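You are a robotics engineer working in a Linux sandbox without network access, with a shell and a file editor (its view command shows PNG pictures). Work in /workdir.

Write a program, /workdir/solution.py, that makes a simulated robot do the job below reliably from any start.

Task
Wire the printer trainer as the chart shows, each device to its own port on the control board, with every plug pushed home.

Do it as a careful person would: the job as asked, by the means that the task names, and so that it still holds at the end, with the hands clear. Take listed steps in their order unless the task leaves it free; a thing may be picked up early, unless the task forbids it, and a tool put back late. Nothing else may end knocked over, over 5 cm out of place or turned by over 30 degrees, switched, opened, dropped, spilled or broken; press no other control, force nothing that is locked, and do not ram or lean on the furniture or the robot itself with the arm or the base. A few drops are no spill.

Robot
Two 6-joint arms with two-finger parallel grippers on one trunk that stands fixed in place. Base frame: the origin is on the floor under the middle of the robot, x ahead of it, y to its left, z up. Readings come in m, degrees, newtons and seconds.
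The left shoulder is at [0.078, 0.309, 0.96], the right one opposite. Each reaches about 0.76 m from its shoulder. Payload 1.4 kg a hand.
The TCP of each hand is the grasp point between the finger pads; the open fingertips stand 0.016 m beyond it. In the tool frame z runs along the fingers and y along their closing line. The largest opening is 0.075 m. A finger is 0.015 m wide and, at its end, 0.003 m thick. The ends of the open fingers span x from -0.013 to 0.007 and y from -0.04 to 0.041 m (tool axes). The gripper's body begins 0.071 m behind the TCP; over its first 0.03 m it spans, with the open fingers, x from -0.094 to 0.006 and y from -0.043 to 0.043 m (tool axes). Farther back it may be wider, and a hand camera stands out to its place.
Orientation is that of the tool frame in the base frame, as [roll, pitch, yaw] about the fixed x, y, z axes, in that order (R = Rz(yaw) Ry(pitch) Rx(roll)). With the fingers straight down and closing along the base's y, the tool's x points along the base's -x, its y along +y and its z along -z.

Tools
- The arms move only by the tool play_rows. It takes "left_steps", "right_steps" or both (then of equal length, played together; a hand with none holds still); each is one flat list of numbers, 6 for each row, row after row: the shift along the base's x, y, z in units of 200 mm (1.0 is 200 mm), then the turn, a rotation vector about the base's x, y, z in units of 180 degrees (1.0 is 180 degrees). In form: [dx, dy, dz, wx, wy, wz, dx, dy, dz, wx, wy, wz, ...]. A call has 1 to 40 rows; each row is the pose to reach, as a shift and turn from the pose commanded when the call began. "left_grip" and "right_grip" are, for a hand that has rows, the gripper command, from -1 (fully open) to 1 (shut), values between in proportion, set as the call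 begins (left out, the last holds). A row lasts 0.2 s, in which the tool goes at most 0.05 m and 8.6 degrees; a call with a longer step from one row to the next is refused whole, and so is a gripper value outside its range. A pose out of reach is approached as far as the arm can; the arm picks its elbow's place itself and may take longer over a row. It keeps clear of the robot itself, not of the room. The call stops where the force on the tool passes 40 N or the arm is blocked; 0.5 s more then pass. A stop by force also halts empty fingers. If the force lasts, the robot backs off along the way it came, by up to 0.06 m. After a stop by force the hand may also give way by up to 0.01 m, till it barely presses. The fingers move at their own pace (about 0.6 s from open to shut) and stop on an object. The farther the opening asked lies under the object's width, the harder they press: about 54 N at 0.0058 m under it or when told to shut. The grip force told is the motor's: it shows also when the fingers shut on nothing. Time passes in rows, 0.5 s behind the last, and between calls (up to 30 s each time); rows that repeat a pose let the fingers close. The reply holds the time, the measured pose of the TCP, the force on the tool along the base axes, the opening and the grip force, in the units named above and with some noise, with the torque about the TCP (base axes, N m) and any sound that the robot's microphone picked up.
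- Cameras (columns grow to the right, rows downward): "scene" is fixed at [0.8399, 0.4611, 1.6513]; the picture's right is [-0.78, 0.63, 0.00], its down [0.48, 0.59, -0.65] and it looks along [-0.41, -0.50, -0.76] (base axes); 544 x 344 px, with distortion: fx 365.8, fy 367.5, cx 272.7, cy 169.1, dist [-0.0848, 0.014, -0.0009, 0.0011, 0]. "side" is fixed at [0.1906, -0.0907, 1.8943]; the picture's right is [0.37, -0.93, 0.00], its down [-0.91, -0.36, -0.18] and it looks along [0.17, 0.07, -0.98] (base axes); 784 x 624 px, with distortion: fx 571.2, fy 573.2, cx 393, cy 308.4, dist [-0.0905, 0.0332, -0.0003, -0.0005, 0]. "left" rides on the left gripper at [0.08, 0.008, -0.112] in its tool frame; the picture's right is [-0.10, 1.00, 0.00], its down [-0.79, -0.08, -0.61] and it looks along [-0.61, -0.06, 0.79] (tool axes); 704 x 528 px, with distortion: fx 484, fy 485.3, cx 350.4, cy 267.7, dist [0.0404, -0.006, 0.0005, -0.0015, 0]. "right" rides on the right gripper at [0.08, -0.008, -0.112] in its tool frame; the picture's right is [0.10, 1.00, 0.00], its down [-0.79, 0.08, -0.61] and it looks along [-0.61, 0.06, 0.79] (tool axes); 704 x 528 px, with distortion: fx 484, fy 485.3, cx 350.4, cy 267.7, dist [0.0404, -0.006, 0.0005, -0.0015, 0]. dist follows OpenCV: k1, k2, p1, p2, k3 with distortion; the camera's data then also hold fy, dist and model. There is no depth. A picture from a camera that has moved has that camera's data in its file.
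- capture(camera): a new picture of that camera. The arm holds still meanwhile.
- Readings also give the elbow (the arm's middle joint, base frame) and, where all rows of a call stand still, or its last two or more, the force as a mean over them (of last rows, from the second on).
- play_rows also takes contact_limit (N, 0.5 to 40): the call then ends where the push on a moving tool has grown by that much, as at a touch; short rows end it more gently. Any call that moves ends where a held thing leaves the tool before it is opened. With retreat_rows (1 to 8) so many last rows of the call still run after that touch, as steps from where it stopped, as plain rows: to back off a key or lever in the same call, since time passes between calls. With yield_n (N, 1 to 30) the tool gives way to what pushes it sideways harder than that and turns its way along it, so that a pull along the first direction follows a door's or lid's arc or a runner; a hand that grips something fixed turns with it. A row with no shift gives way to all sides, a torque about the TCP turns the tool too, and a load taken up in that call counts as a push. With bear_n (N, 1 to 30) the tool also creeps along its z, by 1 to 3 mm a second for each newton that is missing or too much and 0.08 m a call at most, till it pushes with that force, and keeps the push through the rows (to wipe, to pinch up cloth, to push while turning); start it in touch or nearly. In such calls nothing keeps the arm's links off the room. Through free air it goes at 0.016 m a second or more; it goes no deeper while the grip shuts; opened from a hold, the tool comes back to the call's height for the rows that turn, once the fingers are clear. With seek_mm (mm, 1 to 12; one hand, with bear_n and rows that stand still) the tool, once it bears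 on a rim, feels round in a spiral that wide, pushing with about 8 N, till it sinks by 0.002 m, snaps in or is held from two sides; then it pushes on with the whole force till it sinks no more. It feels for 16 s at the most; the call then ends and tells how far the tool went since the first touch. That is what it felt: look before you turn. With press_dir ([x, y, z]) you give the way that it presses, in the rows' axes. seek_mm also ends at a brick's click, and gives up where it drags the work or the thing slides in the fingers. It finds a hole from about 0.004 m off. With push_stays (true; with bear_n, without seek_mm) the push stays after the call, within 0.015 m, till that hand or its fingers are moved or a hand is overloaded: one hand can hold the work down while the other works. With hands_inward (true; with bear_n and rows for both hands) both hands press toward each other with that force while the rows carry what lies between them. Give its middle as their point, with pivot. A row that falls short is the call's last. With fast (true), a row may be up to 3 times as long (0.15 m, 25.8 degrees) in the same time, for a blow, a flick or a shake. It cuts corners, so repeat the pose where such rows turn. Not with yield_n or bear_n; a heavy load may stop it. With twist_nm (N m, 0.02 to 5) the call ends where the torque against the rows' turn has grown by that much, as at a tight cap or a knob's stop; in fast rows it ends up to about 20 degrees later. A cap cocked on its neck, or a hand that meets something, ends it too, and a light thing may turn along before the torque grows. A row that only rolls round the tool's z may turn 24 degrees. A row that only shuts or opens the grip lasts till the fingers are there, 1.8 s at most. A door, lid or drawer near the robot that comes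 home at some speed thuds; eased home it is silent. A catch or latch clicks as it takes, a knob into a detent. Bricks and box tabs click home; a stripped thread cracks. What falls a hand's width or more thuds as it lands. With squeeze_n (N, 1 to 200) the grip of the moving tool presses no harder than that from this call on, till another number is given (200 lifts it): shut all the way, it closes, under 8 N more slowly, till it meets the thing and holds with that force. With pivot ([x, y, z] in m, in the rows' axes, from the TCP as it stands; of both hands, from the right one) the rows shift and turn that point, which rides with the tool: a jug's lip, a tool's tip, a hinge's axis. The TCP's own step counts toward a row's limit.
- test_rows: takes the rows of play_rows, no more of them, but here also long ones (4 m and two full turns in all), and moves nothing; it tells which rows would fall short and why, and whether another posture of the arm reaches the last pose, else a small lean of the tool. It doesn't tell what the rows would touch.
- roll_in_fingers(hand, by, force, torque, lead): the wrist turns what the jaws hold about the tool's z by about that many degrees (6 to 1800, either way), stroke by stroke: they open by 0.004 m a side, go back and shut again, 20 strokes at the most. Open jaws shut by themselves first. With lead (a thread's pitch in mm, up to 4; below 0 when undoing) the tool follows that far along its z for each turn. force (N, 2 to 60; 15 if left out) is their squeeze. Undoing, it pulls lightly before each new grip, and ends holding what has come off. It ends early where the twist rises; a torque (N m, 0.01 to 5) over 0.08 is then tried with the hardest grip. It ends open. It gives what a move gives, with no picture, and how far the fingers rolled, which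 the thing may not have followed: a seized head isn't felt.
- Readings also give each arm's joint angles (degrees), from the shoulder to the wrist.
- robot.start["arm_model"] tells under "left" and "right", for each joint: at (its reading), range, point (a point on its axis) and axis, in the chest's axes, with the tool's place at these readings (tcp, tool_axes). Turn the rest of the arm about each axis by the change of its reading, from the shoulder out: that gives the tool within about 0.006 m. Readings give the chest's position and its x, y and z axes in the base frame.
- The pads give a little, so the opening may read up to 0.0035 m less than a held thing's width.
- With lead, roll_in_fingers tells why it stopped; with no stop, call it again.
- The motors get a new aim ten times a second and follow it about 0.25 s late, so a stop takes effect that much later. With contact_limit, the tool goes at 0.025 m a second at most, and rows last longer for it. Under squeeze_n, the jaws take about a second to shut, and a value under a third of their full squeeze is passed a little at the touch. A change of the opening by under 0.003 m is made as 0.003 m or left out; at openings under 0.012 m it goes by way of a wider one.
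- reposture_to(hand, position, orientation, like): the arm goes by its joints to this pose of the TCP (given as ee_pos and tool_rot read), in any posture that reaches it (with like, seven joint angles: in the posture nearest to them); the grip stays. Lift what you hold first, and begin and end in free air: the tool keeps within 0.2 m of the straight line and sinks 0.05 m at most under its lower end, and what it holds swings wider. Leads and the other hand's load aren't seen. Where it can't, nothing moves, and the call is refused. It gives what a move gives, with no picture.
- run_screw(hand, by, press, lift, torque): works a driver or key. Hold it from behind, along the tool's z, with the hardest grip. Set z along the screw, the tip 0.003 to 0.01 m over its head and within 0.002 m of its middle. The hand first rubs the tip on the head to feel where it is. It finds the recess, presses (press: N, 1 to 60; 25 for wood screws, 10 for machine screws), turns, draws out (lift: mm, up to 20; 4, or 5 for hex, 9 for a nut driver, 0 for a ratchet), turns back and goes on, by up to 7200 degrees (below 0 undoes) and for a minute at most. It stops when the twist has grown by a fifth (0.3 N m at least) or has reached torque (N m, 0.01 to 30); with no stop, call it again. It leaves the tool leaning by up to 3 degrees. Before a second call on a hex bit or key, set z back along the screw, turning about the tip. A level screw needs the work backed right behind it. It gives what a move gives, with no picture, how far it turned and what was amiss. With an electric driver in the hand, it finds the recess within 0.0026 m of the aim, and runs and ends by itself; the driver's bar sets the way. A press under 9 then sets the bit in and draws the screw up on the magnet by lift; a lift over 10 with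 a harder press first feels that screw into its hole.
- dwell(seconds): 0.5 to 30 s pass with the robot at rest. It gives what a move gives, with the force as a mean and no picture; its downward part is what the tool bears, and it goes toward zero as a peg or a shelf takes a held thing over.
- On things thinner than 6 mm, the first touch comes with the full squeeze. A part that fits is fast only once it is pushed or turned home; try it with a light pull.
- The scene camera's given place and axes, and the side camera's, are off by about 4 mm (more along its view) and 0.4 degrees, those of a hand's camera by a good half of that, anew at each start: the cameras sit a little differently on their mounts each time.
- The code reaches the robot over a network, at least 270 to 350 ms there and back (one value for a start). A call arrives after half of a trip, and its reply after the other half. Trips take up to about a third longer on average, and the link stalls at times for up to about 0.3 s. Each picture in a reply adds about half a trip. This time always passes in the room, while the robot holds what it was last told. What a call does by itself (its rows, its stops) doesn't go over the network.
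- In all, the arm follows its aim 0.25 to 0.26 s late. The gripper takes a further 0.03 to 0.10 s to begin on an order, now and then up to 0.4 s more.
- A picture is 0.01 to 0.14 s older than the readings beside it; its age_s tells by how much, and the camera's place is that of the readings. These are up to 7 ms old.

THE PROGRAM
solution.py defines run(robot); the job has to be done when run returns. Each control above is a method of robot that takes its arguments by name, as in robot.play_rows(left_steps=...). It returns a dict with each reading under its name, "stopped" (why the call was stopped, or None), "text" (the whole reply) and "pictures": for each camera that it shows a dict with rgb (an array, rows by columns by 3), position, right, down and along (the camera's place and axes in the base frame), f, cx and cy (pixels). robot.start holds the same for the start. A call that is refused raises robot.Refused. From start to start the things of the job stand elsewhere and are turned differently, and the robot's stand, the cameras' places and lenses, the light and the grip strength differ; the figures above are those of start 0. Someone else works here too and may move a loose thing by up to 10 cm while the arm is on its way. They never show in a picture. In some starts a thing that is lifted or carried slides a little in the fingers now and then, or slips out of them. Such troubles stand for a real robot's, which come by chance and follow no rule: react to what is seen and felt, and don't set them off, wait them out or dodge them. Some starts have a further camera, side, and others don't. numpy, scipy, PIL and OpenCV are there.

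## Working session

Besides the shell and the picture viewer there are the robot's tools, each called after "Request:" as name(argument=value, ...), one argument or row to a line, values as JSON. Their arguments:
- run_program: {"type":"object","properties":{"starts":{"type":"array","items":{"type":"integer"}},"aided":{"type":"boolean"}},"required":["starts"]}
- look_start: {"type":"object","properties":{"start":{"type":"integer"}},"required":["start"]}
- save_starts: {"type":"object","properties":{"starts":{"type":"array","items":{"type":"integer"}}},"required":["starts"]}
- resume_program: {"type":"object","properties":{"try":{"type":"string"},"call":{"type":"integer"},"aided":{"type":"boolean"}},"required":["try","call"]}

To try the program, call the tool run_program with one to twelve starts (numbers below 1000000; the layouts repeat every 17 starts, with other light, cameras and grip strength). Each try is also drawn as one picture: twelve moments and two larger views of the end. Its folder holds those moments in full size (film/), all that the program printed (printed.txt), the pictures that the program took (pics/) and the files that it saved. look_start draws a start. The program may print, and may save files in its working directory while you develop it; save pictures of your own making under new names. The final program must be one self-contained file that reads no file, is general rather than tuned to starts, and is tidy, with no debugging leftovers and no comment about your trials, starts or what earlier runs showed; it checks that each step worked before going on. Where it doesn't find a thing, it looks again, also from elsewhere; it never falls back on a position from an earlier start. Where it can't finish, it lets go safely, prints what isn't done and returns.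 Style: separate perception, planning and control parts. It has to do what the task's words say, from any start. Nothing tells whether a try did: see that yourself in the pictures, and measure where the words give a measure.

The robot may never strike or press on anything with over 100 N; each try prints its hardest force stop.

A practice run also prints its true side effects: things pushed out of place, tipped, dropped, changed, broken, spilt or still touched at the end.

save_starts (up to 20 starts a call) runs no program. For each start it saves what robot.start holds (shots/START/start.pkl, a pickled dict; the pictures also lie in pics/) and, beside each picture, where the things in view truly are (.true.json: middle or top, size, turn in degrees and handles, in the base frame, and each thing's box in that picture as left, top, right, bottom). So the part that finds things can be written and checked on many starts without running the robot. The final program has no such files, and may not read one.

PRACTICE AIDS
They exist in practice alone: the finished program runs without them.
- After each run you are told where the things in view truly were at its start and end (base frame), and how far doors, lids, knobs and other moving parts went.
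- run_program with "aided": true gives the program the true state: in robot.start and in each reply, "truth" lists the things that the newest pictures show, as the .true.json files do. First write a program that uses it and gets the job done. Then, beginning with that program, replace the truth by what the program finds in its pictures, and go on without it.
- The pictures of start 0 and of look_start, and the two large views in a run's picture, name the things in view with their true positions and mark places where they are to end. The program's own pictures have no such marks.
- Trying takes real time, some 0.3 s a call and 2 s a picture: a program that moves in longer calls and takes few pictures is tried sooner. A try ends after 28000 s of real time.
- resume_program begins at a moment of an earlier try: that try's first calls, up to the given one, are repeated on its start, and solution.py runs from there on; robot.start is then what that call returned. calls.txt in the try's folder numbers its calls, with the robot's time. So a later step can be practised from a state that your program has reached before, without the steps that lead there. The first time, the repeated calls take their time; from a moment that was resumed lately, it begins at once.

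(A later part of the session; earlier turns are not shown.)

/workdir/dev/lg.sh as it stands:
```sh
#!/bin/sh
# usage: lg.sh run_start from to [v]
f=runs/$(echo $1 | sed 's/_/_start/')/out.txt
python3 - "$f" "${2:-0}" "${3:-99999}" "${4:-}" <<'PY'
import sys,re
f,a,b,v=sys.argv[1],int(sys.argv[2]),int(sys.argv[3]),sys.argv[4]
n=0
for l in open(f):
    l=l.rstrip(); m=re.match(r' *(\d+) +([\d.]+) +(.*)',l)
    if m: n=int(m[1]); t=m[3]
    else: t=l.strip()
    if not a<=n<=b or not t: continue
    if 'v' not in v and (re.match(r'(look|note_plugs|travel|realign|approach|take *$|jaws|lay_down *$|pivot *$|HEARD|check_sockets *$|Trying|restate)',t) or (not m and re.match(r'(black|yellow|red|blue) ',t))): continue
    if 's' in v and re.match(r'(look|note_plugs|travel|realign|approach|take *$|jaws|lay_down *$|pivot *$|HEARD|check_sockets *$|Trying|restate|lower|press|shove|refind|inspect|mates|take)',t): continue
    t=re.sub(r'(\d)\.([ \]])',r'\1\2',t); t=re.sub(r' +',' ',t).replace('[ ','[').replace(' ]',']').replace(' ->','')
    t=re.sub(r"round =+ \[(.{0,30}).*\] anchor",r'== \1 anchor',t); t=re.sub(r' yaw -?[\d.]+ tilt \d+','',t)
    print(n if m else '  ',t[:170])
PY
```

Request:
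run_program(
  starts=[0,1,4,8],
  aided=true,
)

```text
start 0: the program ran to its end; ended at 279 s after 140 calls; force stops 0; side effects: none; picture: runs/023_start0/film.png
truly, at the start (base frame, m): black lead middle [0.337, 0.077, 0.743]; black plug middle [0.322, -0.02, 0.746], turned -177.0 degrees; black plug middle [0.362, -0.018, 0.746], turned -177.0 degrees; black lead middle [0.347, -0.504, 0.743]; black plug middle [0.368, -0.407, 0.746], turned -23.0 degrees; black plug middle [0.405, -0.423, 0.746], turned -23.0 degrees; black lead middle [0.469, 0.168, 0.743]; black plug middle [0.435, 0.076, 0.746], turned 171.0 degrees; black plug middle [0.474, 0.069, 0.746], turned 171.0 degrees; black lead middle [0.491, -0.567, 0.744]; black plug middle [0.472, -0.47, 0.746], turned 0.0 degrees; black plug middle [0.512, -0.47, 0.746], turned 0.0 degrees; yellow lead middle [0.568, 0.162, 0.743]; yellow plug middle [0.515, 0.079, 0.746], turned 159.0 degrees; yellow plug middle [0.552, 0.065, 0.746], turned 159.0 degrees; blue lead middle [0.535, -0.504, 0.743]
truly, at the end (base frame, m): black lead middle [0.337, 0.077, 0.743]; black plug middle [0.322, -0.02, 0.746], turned -177.0 degrees; black plug middle [0.362, -0.018, 0.746], turned -177.0 degrees; black lead middle [0.563, -0.233, 0.788]; black plug middle [0.559, -0.324, 0.76], turned 167.0 degrees; black plug middle [0.528, -0.322, 0.763], turned 168.0 degrees; black lead middle [0.469, 0.168, 0.743]; black plug middle [0.435, 0.076, 0.746], turned 171.0 degrees; black plug middle [0.474, 0.069, 0.746], turned 171.0 degrees; black lead middle [0.491, -0.567, 0.744]; black plug middle [0.472, -0.47, 0.746], turned 0.0 degrees; black plug middle [0.512, -0.47, 0.746], turned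 0.0 degrees; yellow lead middle [0.568, 0.162, 0.743]; yellow plug middle [0.515, 0.079, 0.746], turned 159.0 degrees; yellow plug middle [0.552, 0.065, 0.746], turned 159.0 degrees; blue lead middle [0.535, -0.504, 0.743]

start 1: the program ran to its end; ended at 254 s after 140 calls; force stops 0; side effects: none; picture: runs/023_start1/film.png
truly, at the start (base frame, m): black lead middle [0.338, 0.299, 0.743]; black plug middle [0.32, 0.202, 0.746], turned -179.0 degrees; black plug middle [0.36, 0.203, 0.746], turned -179.0 degrees; black lead middle [0.392, -0.315, 0.744]; black plug middle [0.334, -0.232, 0.746], turned 24.0 degrees; black plug middle [0.371, -0.22, 0.746], turned 25.0 degrees; black lead middle [0.475, 0.341, 0.743]; black plug middle [0.439, 0.249, 0.746], turned 171.0 degrees; black plug middle [0.479, 0.243, 0.746], turned 171.0 degrees; black lead middle [0.461, -0.313, 0.744]; black plug middle [0.465, -0.214, 0.746], turned -13.0 degrees; black plug middle [0.504, -0.223, 0.746], turned -14.0 degrees; yellow lead middle [0.545, 0.345, 0.743]; yellow plug middle [0.518, 0.251, 0.746], turned 176.0 degrees; yellow plug middle [0.558, 0.248, 0.746], turned 176.0 degrees; blue lead middle [0.543, -0.365, 0.743]
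truly, at the end (base frame, m): black lead middle [0.338, 0.299, 0.743]; black plug middle [0.32, 0.202, 0.746], turned -179.0 degrees; black plug middle [0.36, 0.203, 0.746], turned -179.0 degrees; black lead middle [0.456, -0.23, 0.745]; black plug middle [0.36, -0.241, 0.746], turned 82.0 degrees; black plug middle [0.358, -0.209, 0.747], turned 84.0 degrees; black lead middle [0.475, 0.341, 0.743]; black plug middle [0.439, 0.249, 0.746], turned 171.0 degrees; black plug middle [0.479, 0.243, 0.746], turned 171.0 degrees; black lead middle [0.527, -0.193, 0.76]; black plug middle [0.423, -0.2, 0.751], turned 77.0 degrees; black plug middle [0.484, -0.107, 0.765], turned 46.0 degrees; yellow lead middle [0.545, 0.345, 0.743]; yellow plug middle [0.518, 0.251, 0.746], turned 176.0 degrees; yellow plug middle [0.558, 0.248, 0.746], turned 176.0 degrees; blue lead middle [0.543, -0.365, 0.743]

start 4: the program ran to its end; ended at 260 s after 138 calls; force stops 0; side effects: none; picture: runs/023_start4/film.png
truly, at the start (base frame, m): black lead middle [0.287, 0.069, 0.743]; black plug middle [0.297, -0.029, 0.746], turned -162.0 degrees; black plug middle [0.336, -0.016, 0.746], turned -162.0 degrees; black lead middle [0.404, -0.57, 0.743]; black plug middle [0.345, -0.491, 0.746], turned 25.0 degrees; black plug middle [0.381, -0.474, 0.746], turned 25.0 degrees; black lead middle [0.36, 0.148, 0.743]; black plug middle [0.367, 0.05, 0.746], turned -164.0 degrees; black plug middle [0.406, 0.06, 0.746], turned -164.0 degrees; black lead middle [0.472, -0.567, 0.743]; black plug middle [0.435, -0.475, 0.746], turned 10.0 degrees; black plug middle [0.474, -0.468, 0.746], turned 10.0 degrees; yellow lead middle [0.454, 0.145, 0.743]; yellow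 plug middle [0.471, 0.048, 0.746], turned -158.0 degrees; yellow plug middle [0.508, 0.063, 0.746], turned -158.0 degrees; blue lead middle [0.557, -0.557, 0.743]
truly, at the end (base frame, m): black lead middle [0.287, 0.069, 0.743]; black plug middle [0.297, -0.029, 0.746], turned -162.0 degrees; black plug middle [0.336, -0.016, 0.746], turned -162.0 degrees; black lead middle [0.404, -0.57, 0.743]; black plug middle [0.345, -0.491, 0.746], turned 25.0 degrees; black plug middle [0.381, -0.474, 0.746], turned 25.0 degrees; black lead middle [0.36, 0.148, 0.743]; black plug middle [0.367, 0.05, 0.746], turned -164.0 degrees; black plug middle [0.406, 0.06, 0.746], turned -164.0 degrees; black lead middle [0.469, -0.334, 0.768]; black plug middle [0.513, -0.412, 0.764], turned -171.0 degrees; black plug middle [0.493, -0.431, 0.767], turned -159.0 degrees; yellow lead middle [0.454, 0.145, 0.743]; yellow plug middle [0.471, 0.048, 0.746], turned -158.0 degrees; yellow plug middle [0.508, 0.063, 0.746], turned -158.0 degrees; blue lead middle [0.557, -0.557, 0.743]

start 8: the program ran to its end; ended at 270 s after 137 calls; force stops 0; side effects: none; picture: runs/023_start8/film.png
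truly, at the start (base frame, m): black lead middle [0.287, 0.216, 0.743]; black plug middle [0.267, 0.119, 0.746], turned -180.0 degrees; black plug middle [0.307, 0.119, 0.746], turned -180.0 degrees; black lead middle [0.229, -0.546, 0.743]; black plug middle [0.228, -0.447, 0.746], turned -11.0 degrees; black plug middle [0.267, -0.455, 0.746], turned -11.0 degrees; black lead middle [0.342, 0.125, 0.743]; black plug middle [0.316, 0.03, 0.746], turned 178.0 degrees; black plug middle [0.356, 0.029, 0.746], turned 178.0 degrees; black lead middle [0.428, -0.526, 0.743]; black plug middle [0.385, -0.437, 0.746], turned 14.0 degrees; black plug middle [0.424, -0.427, 0.746], turned 14.0 degrees; yellow lead middle [0.449, 0.139, 0.743]; yellow plug middle [0.398, 0.055, 0.746], turned 160.0 degrees; yellow plug middle [0.435, 0.041, 0.746], turned 160.0 degrees; blue lead middle [0.531, -0.566, 0.743]
truly, at the end (base frame, m): black lead middle [0.287, 0.216, 0.743]; black plug middle [0.267, 0.119, 0.746], turned -180.0 degrees; black plug middle [0.307, 0.119, 0.746], turned -180.0 degrees; black lead middle [0.229, -0.546, 0.743]; black plug middle [0.228, -0.447, 0.746], turned -11.0 degrees; black plug middle [0.267, -0.455, 0.746], turned -11.0 degrees; black lead middle [0.342, 0.125, 0.743]; black plug middle [0.316, 0.03, 0.746], turned 178.0 degrees; black plug middle [0.356, 0.029, 0.746], turned 178.0 degrees; black lead middle [0.46, -0.238, 0.785]; black plug middle [0.458, -0.333, 0.76], turned 169.0 degrees; black plug middle [0.42, -0.324, 0.763], turned 169.0 degrees; yellow lead middle [0.449, 0.139, 0.743]; yellow plug middle [0.398, 0.055, 0.746], turned 160.0 degrees; yellow plug middle [0.435, 0.041, 0.746], turned 160.0 degrees; blue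 lead middle [0.531, -0.566, 0.743]
```

```bash
cd /workdir; for s in 0 4; do sh dev/lg.sh 023_$s 20; done
```

```text
22 lower off [-1 0.4 -0.2] F [-1.2 0.9 2.2]
26 inspect hold [-0.2 0.8 13] 72.0 q0.70 tip [-96.8 -218 39.6] gap 16.0 [err [0 -0.5 -0.4]]
26 take gap 16.0
27 >> taken pinch [-105.7 -236.8 44.2] [-114 15 -0] gap 16.0 grip None F [1.9 -0.6 -3.5] true [0.6 0.5 11.9] tilt 90 th [75 -105 75]
30 inspect hold [-0.1 0.8 13.6] 72.0 q0.70 tip [-73.9 -207.5 8.6] gap 16.0 [err [0.1 -1.7 -0.1]]
31 lower off [-2.2 -3.1 0.3] F [-1.4 -0.6 1.9]
33 shove 5.0 off [-4.7 -0.1 -0.5] [-90 -30 -0] F [4.6 -5.7 -2]
34 shove 4.0 off [-4.6 10.1 0.4] [-90 -2 -1] F [-4.6 -0.2 1.6]
38 inspect hold [-17.1 1.3 13.3] -12.2 q0.37 tip [-79.7 -211.9 22.8] gap 15.7 [err [0.5 1.2 2.3]]
39 >> pivoted pinch [-80.9 -192.8 44.3] [-89 -1 -1] gap 15.7 grip None F [0.8 0.1 -2.7] true [-18.1 0.7 15.6] tilt 12 th [13 -11 169]
43 inspect hold [-16.7 1.1 13.8] -9.8 q0.54 tip [23.9 -112.2 32.6] gap 15.7 [err [-0.1 -0.5 1.6]]
48 lower off [0.8 -0.9 1] F [-1.6 0 2.2]
49 >> press 0.0 low tip [1.2 -0.3 0.4] true centre [2.1 1 17.2] tilt 0 yaw 179.0 F [-1.6 0 2.2]
50 press 3 tip [22.9 -109.9 28.8] F [-1.5 0.2 2.6]
51 >> press 3 tip [1.2 -0.3 0.3] true centre [2.1 1 17.2] tilt 0 yaw 179.0 F [-1.5 0.2 2.6]
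52 press 6 tip [23.2 -111 29] F [1.3 0.7 5]
53 >> press 6 tip [1.2 -0.3 0.3] true centre [2.1 1 17.2] tilt 0 yaw 179.0 F [1.3 0.7 5]
54 press 9 tip [22.9 -110.8 29.1] F [-0.4 0 7.6]
55 >> press 9 tip [1.2 -0.3 0.3] true centre [2.1 1 16.2] tilt 0 yaw 179.0 F [-0.4 0 7.6]
56 press 12 tip [22.8 -110.6 28.8] F [-6.2 -0.8 9.5]
57 >> press 12 tip [1.2 -0.4 0.2] true centre [2.1 1 16.2] tilt 0 yaw 179.0 F [-6.2 -0.8 9.5]
62 inspect hold [-17.2 1.2 13.2] -12.2 q0.46 tip [24.5 -110.3 37.8] gap 15.7 [err [-0.7 -0.3 1.8]]
68 lower off [0.4 -1.4 0.7] F [-1.2 -0.1 4.5]
69 >> seek 2.5 low tip [1.8 2.3 0.7] true centre [2.1 3 17.2] tilt 0 yaw 179.0 F [-1.2 -0.1 4.5]
70 {'stopped': None, 'time_s': 156.9, 'the right tool went since the first touch': [0.0001, -0.0003, 0.0002]}
71 >> sought tip [2.4 1.3 0.3] true centre [2.1 2 17.2] tilt 1 yaw 179.0 F [1 1.5 10.7]
77 inspect hold [-17.3 1.3 13.1] -12.2 q0.55 tip [22.7 -112.4 32.1] gap 15.7 [err [-0.3 -0.4 2.1]]
83 lower off [0.3 -0.5 0.5] F [-4.4 -0.6 4.3]
84 >> seek -2.5 low tip [1.5 -3.3 0.5] true centre [2.1 -3 17.2] tilt 0 yaw 179.0 F [-4.4 -0.6 4.3]
85 {'stopped': None, 'time_s': 196.5, 'the right tool went since the first touch': [0.0002, -0.0004, 0.0002]}
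86 >> sought tip [1.9 -4.4 0.2] true centre [2.1 -3 17.2] tilt 1 yaw 180.0 F [-1.9 1.5 8.5]
92 inspect hold [-17.2 1.2 13.3] -11.2 q0.56 tip [24 -111.8 32.2] gap 15.7 [err [-0.1 -0.5 1.2]]
98 lower off [-0.5 0.2 -0.2] F [-6.3 -2.2 3.7]
99 >> sweep 2.5 low tip [1.3 2.3 0.1] true centre [2.1 3 17.2] tilt 3 yaw 179.0 F [-6.3 -2.2 3.7]
101 >> sweep 0.0 tip [1.3 2.3 0.1] true centre [2.1 3 17.2] tilt 3 yaw 179.0 F [-3.6 -1 6.1]
103 >> sweep 1.0 tip [1.3 2.3 0.1] true centre [2.1 3 17.2] tilt 3 yaw 179.0 F [-5.4 -0.7 6]
105 >> sweep 1.6 tip [1.4 2.2 0.1] true centre [2.1 3 17.2] tilt 3 yaw 179.0 F [-5.8 -1.3 5.9]
107 >> sweep 2.2 tip [1.4 2.1 0] true centre [2.1 3 17.2] tilt 3 yaw 179.0 F [-7.2 0.9 6.1]
109 >> sweep 2.8 tip [1.4 1.9 0] true centre [2.1 3 16.2] tilt 3 yaw 179.0 F [-3.6 1.3 6.5]
111 >> sweep 3.4 tip [1.3 1.7 0] true centre [2.1 3 16.2] tilt 3 yaw 179.0 F [-3.6 2 5.6]
116 inspect hold [-17.5 1.5 14.2] -3.9 q0.47 tip [23.8 -113.5 34.6] gap 15.4 [err [-0.1 -0.9 0.4]]
122 lower off [0 0.4 1] F [-1.3 0 1.5]
123 >> sweep -2.5 low tip [1.2 -1.1 0.8] true centre [2.1 2 18.2] tilt 2 yaw 180.0 F [-1.3 0 1.5]
125 >> sweep 0.0 tip [0.5 -1.3 -0.8] true centre [1.1 2 16.2] tilt 2 yaw 180.0 F [-5.3 -0.2 5.4]
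127 >> sweep 1.0 tip [0.5 -1.2 -0.8] true centre [1.1 2 16.2] tilt 2 yaw 180.0 F [-3.6 -1.2 6.6]
129 >> sweep 1.6 tip [0.5 -1.2 -0.9] true centre [1.1 2 16.2] tilt 2 yaw 180.0 F [-5.6 -1.7 6.2]
131 >> sweep 2.2 tip [0.5 -1.1 -0.8] true centre [1.1 2 16.2] tilt 2 yaw 180.0 F [-6.1 -2.4 5.8]
133 >> sweep 2.8 tip [0.5 -1.1 -0.8] true centre [1.1 2 17.2] tilt 2 yaw 180.0 F [-5.7 -2.7 6]
135 >> sweep 3.4 tip [0.5 -0.9 -0.8] true centre [1.1 2 17.2] tilt 2 yaw 180.0 F [-5.7 -2.5 6.2]
   Not done: no plug in port X, X MOTOR, port Y, Y MOTOR, port Z, Z MOTOR, port E, EXTRUDER, port STOP, END STOP, port FAN, FAN, port HEAT, HEATER.
140 end, cpu 13
22 lower off [-0.6 0 0.7] F [-1.7 1.5 2.6]
26 inspect hold [3.1 0 14.3] 72.1 q0.74 tip [-31.1 -216.2 36.8] gap 15.8 [err [0.8 0 0.6]]
26 take gap 15.8
27 >> taken pinch [-27.1 -240.4 41.6] [-81 15 -1] gap 15.8 grip None F [-1 0.8 -3.2] true [3.2 -0.8 15.2] tilt 91 th [76 -106 74]
30 inspect hold [1.8 0.2 15.3] 75.0 q0.52 tip [-50.4 -210.5 7.4] gap 15.8 [err [0.6 -2.3 0.1]]
32 lower off [-1.6 0.7 -2.1] F [-2.6 0.4 2.3]
34 shove 5.0 off [2.9 6.2 3.2] [-90 -32 0] F [3 -4.1 -1.8]
35 shove 4.0 off [1.3 8.5 0.6] [-90 -2 0] F [-2.8 0.3 2]
39 inspect hold [-13 0.2 20.3] 1.5 q0.62 tip [-44 -213.4 19.2] gap 15.8 [err [0.9 -3.1 -3.8]]
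40 >> pivoted pinch [-44.2 -201.8 48.2] [-91 -3 1] gap 15.8 grip None F [-1.4 0.6 -3.6] true [-9.9 -0.8 16.5] tilt 2 th [5 1 -179]
44 inspect hold [-12.8 0.1 20.5] 1.5 q0.59 tip [24 -111.6 34.5] gap 15.8 [err [-0 3.4 -3.5]]
48 lower off [-0.6 -0.3 -1.2] F [-2.6 0.9 1.4]
49 >> press 0.0 low tip [-1.7 -0.6 -1.5] true centre [-1 -4 20.2] tilt 2 yaw 179.0 F [-2.6 0.9 1.4]
50 press 3 tip [22.3 -111.1 27.1] F [0.4 0.4 1.5]
51 >> press 3 tip [-1.8 -0.6 -1.7] true centre [-1 -4 20.2] tilt 2 yaw 179.0 F [0.4 0.4 1.5]
52 press 6 tip [20.4 -110.4 24.2] F [-1.2 -0.1 4.1]
53 >> press 6 tip [-3.3 -0.2 -4.7] true centre [-3 -4 17.2] tilt 2 yaw 179.0 F [-1.2 -0.1 4.1]
54 press 9 tip [20.7 -109.6 24.4] F [2.3 -0.2 7.7]
55 >> press 9 tip [-3.3 -0.1 -4.7] true centre [-3 -4 17.2] tilt 2 yaw 179.0 F [2.3 -0.2 7.7]
56 press 12 tip [20.5 -111.3 24.2] F [-0.7 0.4 11]
57 >> press 12 tip [-3.2 -0.1 -4.7] true centre [-3 -4 17.2] tilt 2 yaw 179.0 F [-0.7 0.4 11]
62 inspect hold [-12.7 0.1 20.6] 1.6 q0.65 tip [20.4 -107.8 35] gap 15.8 [err [0.3 3.2 -4]]
68 lower off [0.9 0.4 2.3] F [-0.3 0.8 1.8]
69 >> seek 2.5 low tip [-0.3 3.8 1.7] true centre [0 0 23.2] tilt 2 yaw 179.0 F [-0.3 0.8 1.8]
70 {'stopped': None, 'time_s': 147.3, 'the right tool went since the first touch': [-0.0013, -0.0001, -0.0034]}
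71 >> sought tip [0 2.7 -8.8] true centre [0 -1 13.2] tilt 2 yaw 179.0 F [4.1 1.9 11.5]
77 inspect hold [-13.1 0.1 20.7] 2.9 q0.60 tip [22 -113.4 36.2] gap 15.8 [err [-0.1 4 -3.8]]
83 lower off [-2.2 -0.3 -3.5] F [-1.3 0.6 2.5]
84 >> seek -2.5 low tip [-3.1 -2.1 -3.5] true centre [-3 -5 18.2] tilt 2 yaw 179.0 F [-1.3 0.6 2.5]
85 {'stopped': None, 'time_s': 185.3, 'the right tool went since the first touch': [0.0006, 0.0, 0.0002]}
86 >> sought tip [-2.1 -2.8 -5.3] true centre [-2 -6 17.2] tilt 1 yaw 179.0 F [3.6 1.4 10.8]
92 inspect hold [-12.7 0.1 20.4] 0.4 q0.59 tip [22.4 -109.6 34] gap 15.8 [err [0.4 3.1 -3]]
98 lower off [-2 0.5 -3.4] F [-1.7 0.5 1.8]
99 >> sweep 2.5 low tip [-2.9 3 -3.1] true centre [-3 -1 18.2] tilt 2 yaw 179.0 F [-1.7 0.5 1.8]
101 >> sweep 0.0 tip [-3.7 3.1 -4.8] true centre [-3 -1 16.2] tilt 2 yaw 179.0 F [0.2 -0.7 5.2]
103 >> sweep 1.0 tip [-3.8 3 -4.7] true centre [-3 -1 16.2] tilt 2 yaw 179.0 F [-1.7 0 4.1]
105 >> sweep 1.6 tip [-3.8 3 -4.7] true centre [-3 -1 16.2] tilt 2 yaw 179.0 F [1.2 1.8 5.1]
107 >> sweep 2.2 tip [-3.8 2.8 -4.7] true centre [-3 -1 16.2] tilt 2 yaw 179.0 F [-1.8 1.3 4.1]
109 >> sweep 2.8 tip [-3.9 1.2 -4.6] true centre [-4 -2 17.2] tilt 2 yaw 179.0 F [-0.6 1.8 4.3]
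111 >> sweep 3.4 tip [-3.9 1.3 -4.7] true centre [-4 -2 16.2] tilt 2 yaw 179.0 F [-0.3 3.4 5.3]
116 inspect hold [-12.7 0.1 20.5] 0.6 q0.59 tip [22.2 -111 36] gap 15.8 [err [0.2 3.7 -4]]
120 lower off [-2.9 -0.2 -4.3] F [-2.4 0.1 0.2]
121 >> sweep -2.5 low tip [-3.4 -1.8 -4.5] true centre [-3 -5 17.2] tilt 2 yaw 180.0 F [-2.4 0.1 0.2]
123 >> sweep 0.0 tip [-3.6 -1.8 -4.7] true centre [-3 -5 17.2] tilt 2 yaw 180.0 F [1.2 0.8 5.3]
125 >> sweep 1.0 tip [-3.5 -1.9 -4.7] true centre [-3 -5 17.2] tilt 2 yaw 180.0 F [-2.7 -0.3 4.4]
127 >> sweep 1.6 tip [-3.6 -1.8 -4.7] true centre [-3 -5 17.2] tilt 2 yaw 180.0 F [0.9 -0.3 6.2]
129 >> sweep 2.2 tip [-3.5 -1.8 -4.7] true centre [-3 -5 17.2] tilt 2 yaw 180.0 F [-1.7 -2.4 6.8]
131 >> sweep 2.8 tip [-3.5 -1.8 -4.7] true centre [-3 -5 17.2] tilt 2 yaw 180.0 F [-2.4 -1.2 6.3]
133 >> sweep 3.4 tip [-3.5 -1.7 -4.8] true centre [-3 -5 17.2] tilt 2 yaw 180.0 F [0.4 -2.4 6.4]
   Not done: no plug in port X, X MOTOR, port Y, Y MOTOR, port Z, Z MOTOR, port E, EXTRUDER, port STOP, END STOP, port FAN, FAN, port HEAT, HEATER.
138 end, cpu 13
```

```bash
cd /workdir; for s in 1 8; do sh dev/lg.sh 023_$s 20 | grep -v "^[0-9]* press" | cut -c1-130; done; grep -h "tool went\|Stopped" runs/023_*/out.txt | cut -c1-300 | head; grep -n "seek" runs/023_start0/calls.txt | head
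```

```text
22 lower off [0.6 -0.7 0.8] F [-0.5 -0.8 2.3]
26 inspect hold [1.5 0.7 14.3] 71.9 q0.71 tip [-4 -215.1 40.5] gap 16.0 [err [-0.9 0.3 -0.4]]
26 take gap 16.0
27 >> taken pinch [-9.6 -237.2 46] [-103 14 0] gap 16.0 grip None F [-1.1 0.4 -4.3] true [1.5 1.6 14] tilt 90 th [76 -104 76]
30 inspect hold [1.4 0.7 15] 71.9 q0.67 tip [29.6 -206.1 11.1] gap 16.0 [err [-0.4 0.8 1.4]]
32 lower off [0.8 -0.1 -0.2] F [-3.5 -2.4 1.6]
34 shove 5.0 off [4.2 16.6 4.5] [-90 -27 1] F [-8.5 -5.9 1.9]
35 shove 4.0 off [2.5 19.6 1.4] [-90 -0 1] F [9.6 1.2 -0.9]
39 inspect hold [-16.4 1.4 13.9] -22.8 q0.28 tip [29.5 -212.3 22.8] gap 15.6 [err [0.3 1.8 2.3]]
40 >> pivoted pinch [27.8 -190.9 44.5] [-89 -0 -0] gap 15.6 grip None F [1.6 0.2 -3.3] true [-18.1 1 16.6] tilt 21 th [21 -21 159]
44 inspect hold [-16.7 0.9 13.9] -21.4 q0.42 tip [23.8 -114.4 36.9] gap 15.6 [err [-0.3 1.1 1.9]]
50 lower off [0.1 0.7 -0.1] F [-7 -1.8 4.1]
51 >> press 0.0 low tip [-0.8 0.6 -0.5] true centre [-0.9 -1 16.2] tilt 4 yaw 0.0 F [-7 -1.8 4.1]
53 >> press 3 tip [-0.8 0.6 -0.9] true centre [-0.9 -1 16.2] tilt 4 yaw 0.0 F [0.4 0.8 3.8]
55 >> press 6 tip [-0.8 0.5 -0.9] true centre [-0.9 -1 16.2] tilt 4 yaw 0.0 F [0.9 0.7 4.7]
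57 >> press 9 tip [-0.7 0.6 -1] true centre [-0.9 -1 15.2] tilt 4 yaw 0.0 F [1.3 1 6.8]
59 >> press 12 tip [-0.3 0.6 -1.5] true centre [-0.9 -1 15.2] tilt 4 yaw 0.0 F [2.5 1.4 10.2]
64 inspect hold [-17 0.7 13.8] -21.2 q0.43 tip [23.9 -111.3 36] gap 15.6 [err [-0.1 1.1 1]]
70 lower off [0.1 -1.6 0.8] F [-2.3 -1.1 2.9]
71 >> seek 2.5 low tip [-0.8 0.8 0.1] true centre [-0.9 -1 17.2] tilt 2 yaw 0.0 F [-2.3 -1.1 2.9]
72 {'stopped': None, 'time_s': 148.9, 'the right tool went since the first touch': [-0.0003, -0.002, -0.0024]}
73 >> sought tip [-1.6 4 -7.5] true centre [0.1 -2 12.2] tilt 5 yaw -1.0 F [-0.9 -5.9 11.3]
79 inspect hold [-17.3 1.4 13.4] -22.9 q0.41 tip [23.2 -114.7 34] gap 15.6 [err [1.2 0.3 1]]
85 lower off [1.5 -1.2 0.4] F [-2.3 -0.7 3.2]
86 >> seek -2.5 low tip [-0.3 -3.1 -0.1] true centre [-0.9 -4 17.2] tilt 1 yaw 0.0 F [-2.3 -0.7 3.2]
87 {'stopped': None, 'time_s': 186.3, 'the right tool went since the first touch': [0.0002, 0.004, -0.0039]}
88 >> sought tip [-0.7 5.1 -7.3] true centre [0.1 0 13.2] tilt 2 yaw -1.0 F [-1 -6.3 10.7]
94 inspect hold [-17.9 1.5 12.6] -27.0 q0.42 tip [21.3 -106.9 36.1] gap 15.8 [err [1.3 0.3 1]]
100 lower off [0.9 -0.9 0.3] F [-5.1 -0.6 1.2]
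101 >> sweep 2.5 low tip [-0.3 1.5 -0.4] true centre [-0.9 2 16.2] tilt 4 yaw 0.0 F [-5.1 -0.6 1.2]
103 >> sweep 0.0 tip [-0.3 1.4 -0.5] true centre [-0.9 2 16.2] tilt 4 yaw 0.0 F [-4.8 -1.2 4.6]
105 >> sweep 1.0 tip [-0.1 0.7 -0.8] true centre [-0.9 1 16.2] tilt 5 yaw 0.0 F [-0.8 1.5 3.4]
107 >> sweep 1.6 tip [-0.1 0.8 -0.8] true centre [-0.9 1 16.2] tilt 5 yaw 0.0 F [-5.9 0.8 4.9]
109 >> sweep 2.2 tip [-0.1 0.7 -0.9] true centre [-0.9 1 16.2] tilt 5 yaw 0.0 F [-0.7 1.2 5.6]
111 >> sweep 2.8 tip [-0 0.7 -0.9] true centre [-0.9 1 16.2] tilt 5 yaw 0.0 F [-3.5 1.8 4.4]
113 >> sweep 3.4 tip [-0 0.7 -1] true centre [-0.9 1 16.2] tilt 5 yaw 0.0 F [0.4 3.7 4.9]
118 inspect hold [-18 1.5 12.5] -28.3 q0.44 tip [21.7 -113.2 40.8] gap 15.8 [err [0.6 0.5 0.7]]
122 lower off [1.1 0.1 2.6] F [-1.9 0.1 2]
123 >> sweep -2.5 low tip [-1.1 -2.2 2] true centre [-1.9 -1 19.2] tilt 4 yaw 0.0 F [-1.9 0.1 2]
125 >> sweep 0.0 tip [-1.9 -2.3 -0.1] true centre [-2.9 -1 17.2] tilt 4 yaw 0.0 F [-5.1 0.2 4.7]
127 >> sweep 1.0 tip [-1.8 -2.2 -0.1] true centre [-2.9 -1 17.2] tilt 4 yaw 0.0 F [-2.8 -0.1 4.6]
129 >> sweep 1.6 tip [-1.8 -2.2 -0.1] true centre [-2.9 -1 17.2] tilt 4 yaw 0.0 F [-4.2 -1.8 4.9]
131 >> sweep 2.2 tip [-1.9 -2.1 -0.2] true centre [-2.9 -1 17.2] tilt 4 yaw 0.0 F [1 -1.5 5.1]
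133 >> sweep 2.8 tip [-2 -1.7 -0.2] true centre [-2.9 -1 17.2] tilt 4 yaw 0.0 F [-2.9 -2.1 3.5]
135 >> sweep 3.4 tip [-3.8 2 -0.2] true centre [-4.9 3 17.2] tilt 4 yaw 0.0 F [-0.1 -1.6 4.7]
   Not done: no plug in port X, X MOTOR, port Y, Y MOTOR, port Z, Z MOTOR, port E, EXTRUDER, port STOP, END STOP, port FAN, FAN, p
140 end, cpu 14
22 lower off [0.2 -1.3 1.5] F [0.8 -0.4 1.9]
26 inspect hold [3.3 0.5 15.5] 73.2 q0.76 tip [8.3 -218.5 36.5] gap 16.1 [err [0 0.2 -1]]
26 take gap 16.1
27 >> taken pinch [14.4 -242.6 42] [-75 15 -1] gap 16.1 grip None F [0.3 -0.7 -3.7] true [3.5 0.5 14.6] tilt 90 th [75 -105 75]
30 inspect hold [2.1 0.6 16] 71.3 q0.77 tip [44.9 -211.3 7.2] gap 16.1 [err [-0.1 -4 -1.1]]
32 lower off [-1.3 2.9 -0.8] F [-2.1 -0.1 2.1]
34 shove 5.0 off [-0.6 8.2 -0.8] [-90 -28 -0] F [2.3 -2.2 -3.2]
35 shove 4.0 off [-1.4 11.2 -0.5] [-89 -2 -0] F [-4.6 0.1 0.6]
39 inspect hold [-14.2 0.1 17] -18.9 q0.33 tip [45.8 -215 23.5] gap 15.8 [err [0.8 0.2 0.4]]
40 >> pivoted pinch [45.7 -196.6 48.4] [-89 -1 -0] gap 15.8 grip None F [-0.6 0.9 -2.8] true [-14.2 -0.8 17.6] tilt 20 th [21 -19 
44 inspect hold [-13.8 0.8 17.1] -21.2 q0.49 tip [23.1 -113 34.8] gap 15.8 [err [-0.9 0.3 0.8]]
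50 lower off [0.2 0.2 0.4] F [-2.7 -1.1 2.5]
51 >> press 0.0 low tip [-0.3 -0.1 -0.1] true centre [1 -1 17.2] tilt 2 yaw 178.0 F [-2.7 -1.1 2.5]
53 >> press 3 tip [-0.4 -0 -0.1] true centre [1 -1 17.2] tilt 2 yaw 178.0 F [1.5 0.3 1.8]
55 >> press 6 tip [-0.7 0.1 -0.8] true centre [0 -1 16.2] tilt 2 yaw 178.0 F [0.7 -0.6 2.9]
57 >> press 9 tip [-0.9 0.3 -1.3] true centre [0 -1 15.2] tilt 3 yaw 178.0 F [0.2 -1.2 6.1]
59 >> press 12 tip [-1 0.3 -1.9] true centre [0 -1 15.2] tilt 3 yaw 178.0 F [0.6 -0.2 8.8]
64 inspect hold [-13.5 0.7 17.3] -21.5 q0.46 tip [21.6 -108.5 34.1] gap 15.8 [err [-0.4 -0.4 1.1]]
69 lower off [0.9 0 0.8] F [0.4 0.2 1.9]
70 >> seek 2.5 low tip [0.8 2.1 0.4] true centre [1 1 17.2] tilt 2 yaw 179.0 F [0.4 0.2 1.9]
71 {'stopped': None, 'time_s': 155.6, 'the right tool went since the first touch': [0.0001, 0.0002, -0.0038]}
72 >> sought tip [-0.6 -2.3 -4.7] true centre [0 0 12.2] tilt 2 yaw 179.0 F [-4.1 -2.7 9]
78 inspect hold [-13 0.7 17.7] -19.4 q0.48 tip [23.1 -110.4 34.1] gap 15.8 [err [-1 -1.6 1.1]]
82 lower off [-0.2 -0.5 0.6] F [-0.9 -0.2 1.4]
83 >> seek -2.5 low tip [-0.3 -4.3 0.3] true centre [0 -3 17.2] tilt 7 yaw 180.0 F [-0.9 -0.2 1.4]
84 {'stopped': None, 'time_s': 191.7, 'the right tool went since the first touch': [0.0002, 0.0006, -0.002]}
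85 >> sought tip [-0.4 -4.1 -4.4] true centre [0 -2 13.2] tilt 6 yaw 180.0 F [-6.6 -0.2 9.4]
91 inspect hold [-12.2 0.5 18.8] -14.9 q0.38 tip [24.2 -110.9 34] gap 15.8 [err [-1 -2.8 -0]]
95 lower off [-0.7 -1.5 -1.6] F [-1.9 -0.2 3.1]
96 >> sweep 2.5 low tip [-0.3 0.9 -1.4] true centre [0 5 17.2] tilt 9 yaw 179.0 F [-1.9 -0.2 3.1]
98 >> sweep 0.0 tip [-0.3 1 -1.5] true centre [0 5 17.2] tilt 9 yaw 179.0 F [-0.2 0 6.7]
100 >> sweep 1.0 tip [-0.3 0.9 -1.5] true centre [0 5 17.2] tilt 9 yaw 179.0 F [-2 0 5.3]
102 >> sweep 1.6 tip [-0.3 0.8 -1.5] true centre [0 5 17.2] tilt 9 yaw 179.0 F [-1.9 1.3 6.4]
104 >> sweep 2.2 tip [-0.2 0.7 -1.4] true centre [0 4 17.2] tilt 9 yaw 180.0 F [-2.7 0.9 5.7]
106 >> sweep 2.8 tip [-0.2 0.5 -1.5] true centre [0 4 17.2] tilt 9 yaw 180.0 F [-1.5 1.4 5.8]
108 >> sweep 3.4 tip [-1.4 -7 -1.8] true centre [-1 -3 16.2] tilt 8 yaw 179.0 F [-0.4 1.8 4.4]
113 inspect hold [-13.7 0.7 17] -23.8 q0.35 tip [22.8 -111 35] gap 15.8 [err [-0.3 -0.5 0.9]]
119 lower off [-0.5 1.5 -0.6] F [-2.7 -0.3 3.7]
120 >> sweep -2.5 low tip [-0.6 -2.4 -0.6] true centre [0 -3 16.2] tilt 9 yaw 180.0 F [-2.7 -0.3 3.7]
122 >> sweep 0.0 tip [-1 -2.4 -1.8] true centre [0 -3 15.2] tilt 9 yaw 180.0 F [-3.4 0.1 4.6]
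124 >> sweep 1.0 tip [-0.9 -2.6 -1.9] true centre [0 -3 15.2] tilt 9 yaw 180.0 F [-2.1 -0.5 4.1]
126 >> sweep 1.6 tip [-1 -2.4 -2.1] true centre [0 -3 15.2] tilt 9 yaw 180.0 F [-4.5 -2.9 6.4]
128 >> sweep 2.2 tip [-1 -2.4 -2.1] true centre [0 -3 15.2] tilt 9 yaw 180.0 F [-4.8 -1.6 6.3]
130 >> sweep 2.8 tip [-1 -2.3 -2.1] true centre [0 -3 15.2] tilt 9 yaw 180.0 F [-2 -2.6 5.9]
132 >> sweep 3.4 tip [-1 -2.3 -2.1] true centre [0 -3 15.2] tilt 9 yaw 180.0 F [-3.3 -2 6.1]
   Not done: no plug in port X, X MOTOR, port Y, Y MOTOR, port Z, Z MOTOR, port E, EXTRUDER, port STOP, END STOP, port FAN, FAN, p
137 end, cpu 12
  70  156.9  {'stopped': None, 'time_s': 156.9, 'the right tool went since the first touch': [0.0001, -0.0003, 0.0002]}
  85  196.5  {'stopped': None, 'time_s': 196.5, 'the right tool went since the first touch': [0.0002, -0.0004, 0.0002]}
  72  148.9  {'stopped': None, 'time_s': 148.9, 'the right tool went since the first touch': [-0.0003, -0.002, -0.0024]}
  87  186.3  {'stopped': None, 'time_s': 186.3, 'the right tool went since the first touch': [0.0002, 0.004, -0.0039]}
  70  147.3  {'stopped': None, 'time_s': 147.3, 'the right tool went since the first touch': [-0.0013, -0.0001, -0.0034]}
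  85  185.3  {'stopped': None, 'time_s': 185.3, 'the right tool went since the first touch': [0.0006, 0.0, 0.0002]}
  71  155.6  {'stopped': None, 'time_s': 155.6, 'the right tool went since the first touch': [0.0001, 0.0002, -0.0038]}
  84  191.7  {'stopped': None, 'time_s': 191.7, 'the right tool went since the first touch': [0.0002, 0.0006, -0.002]}
```

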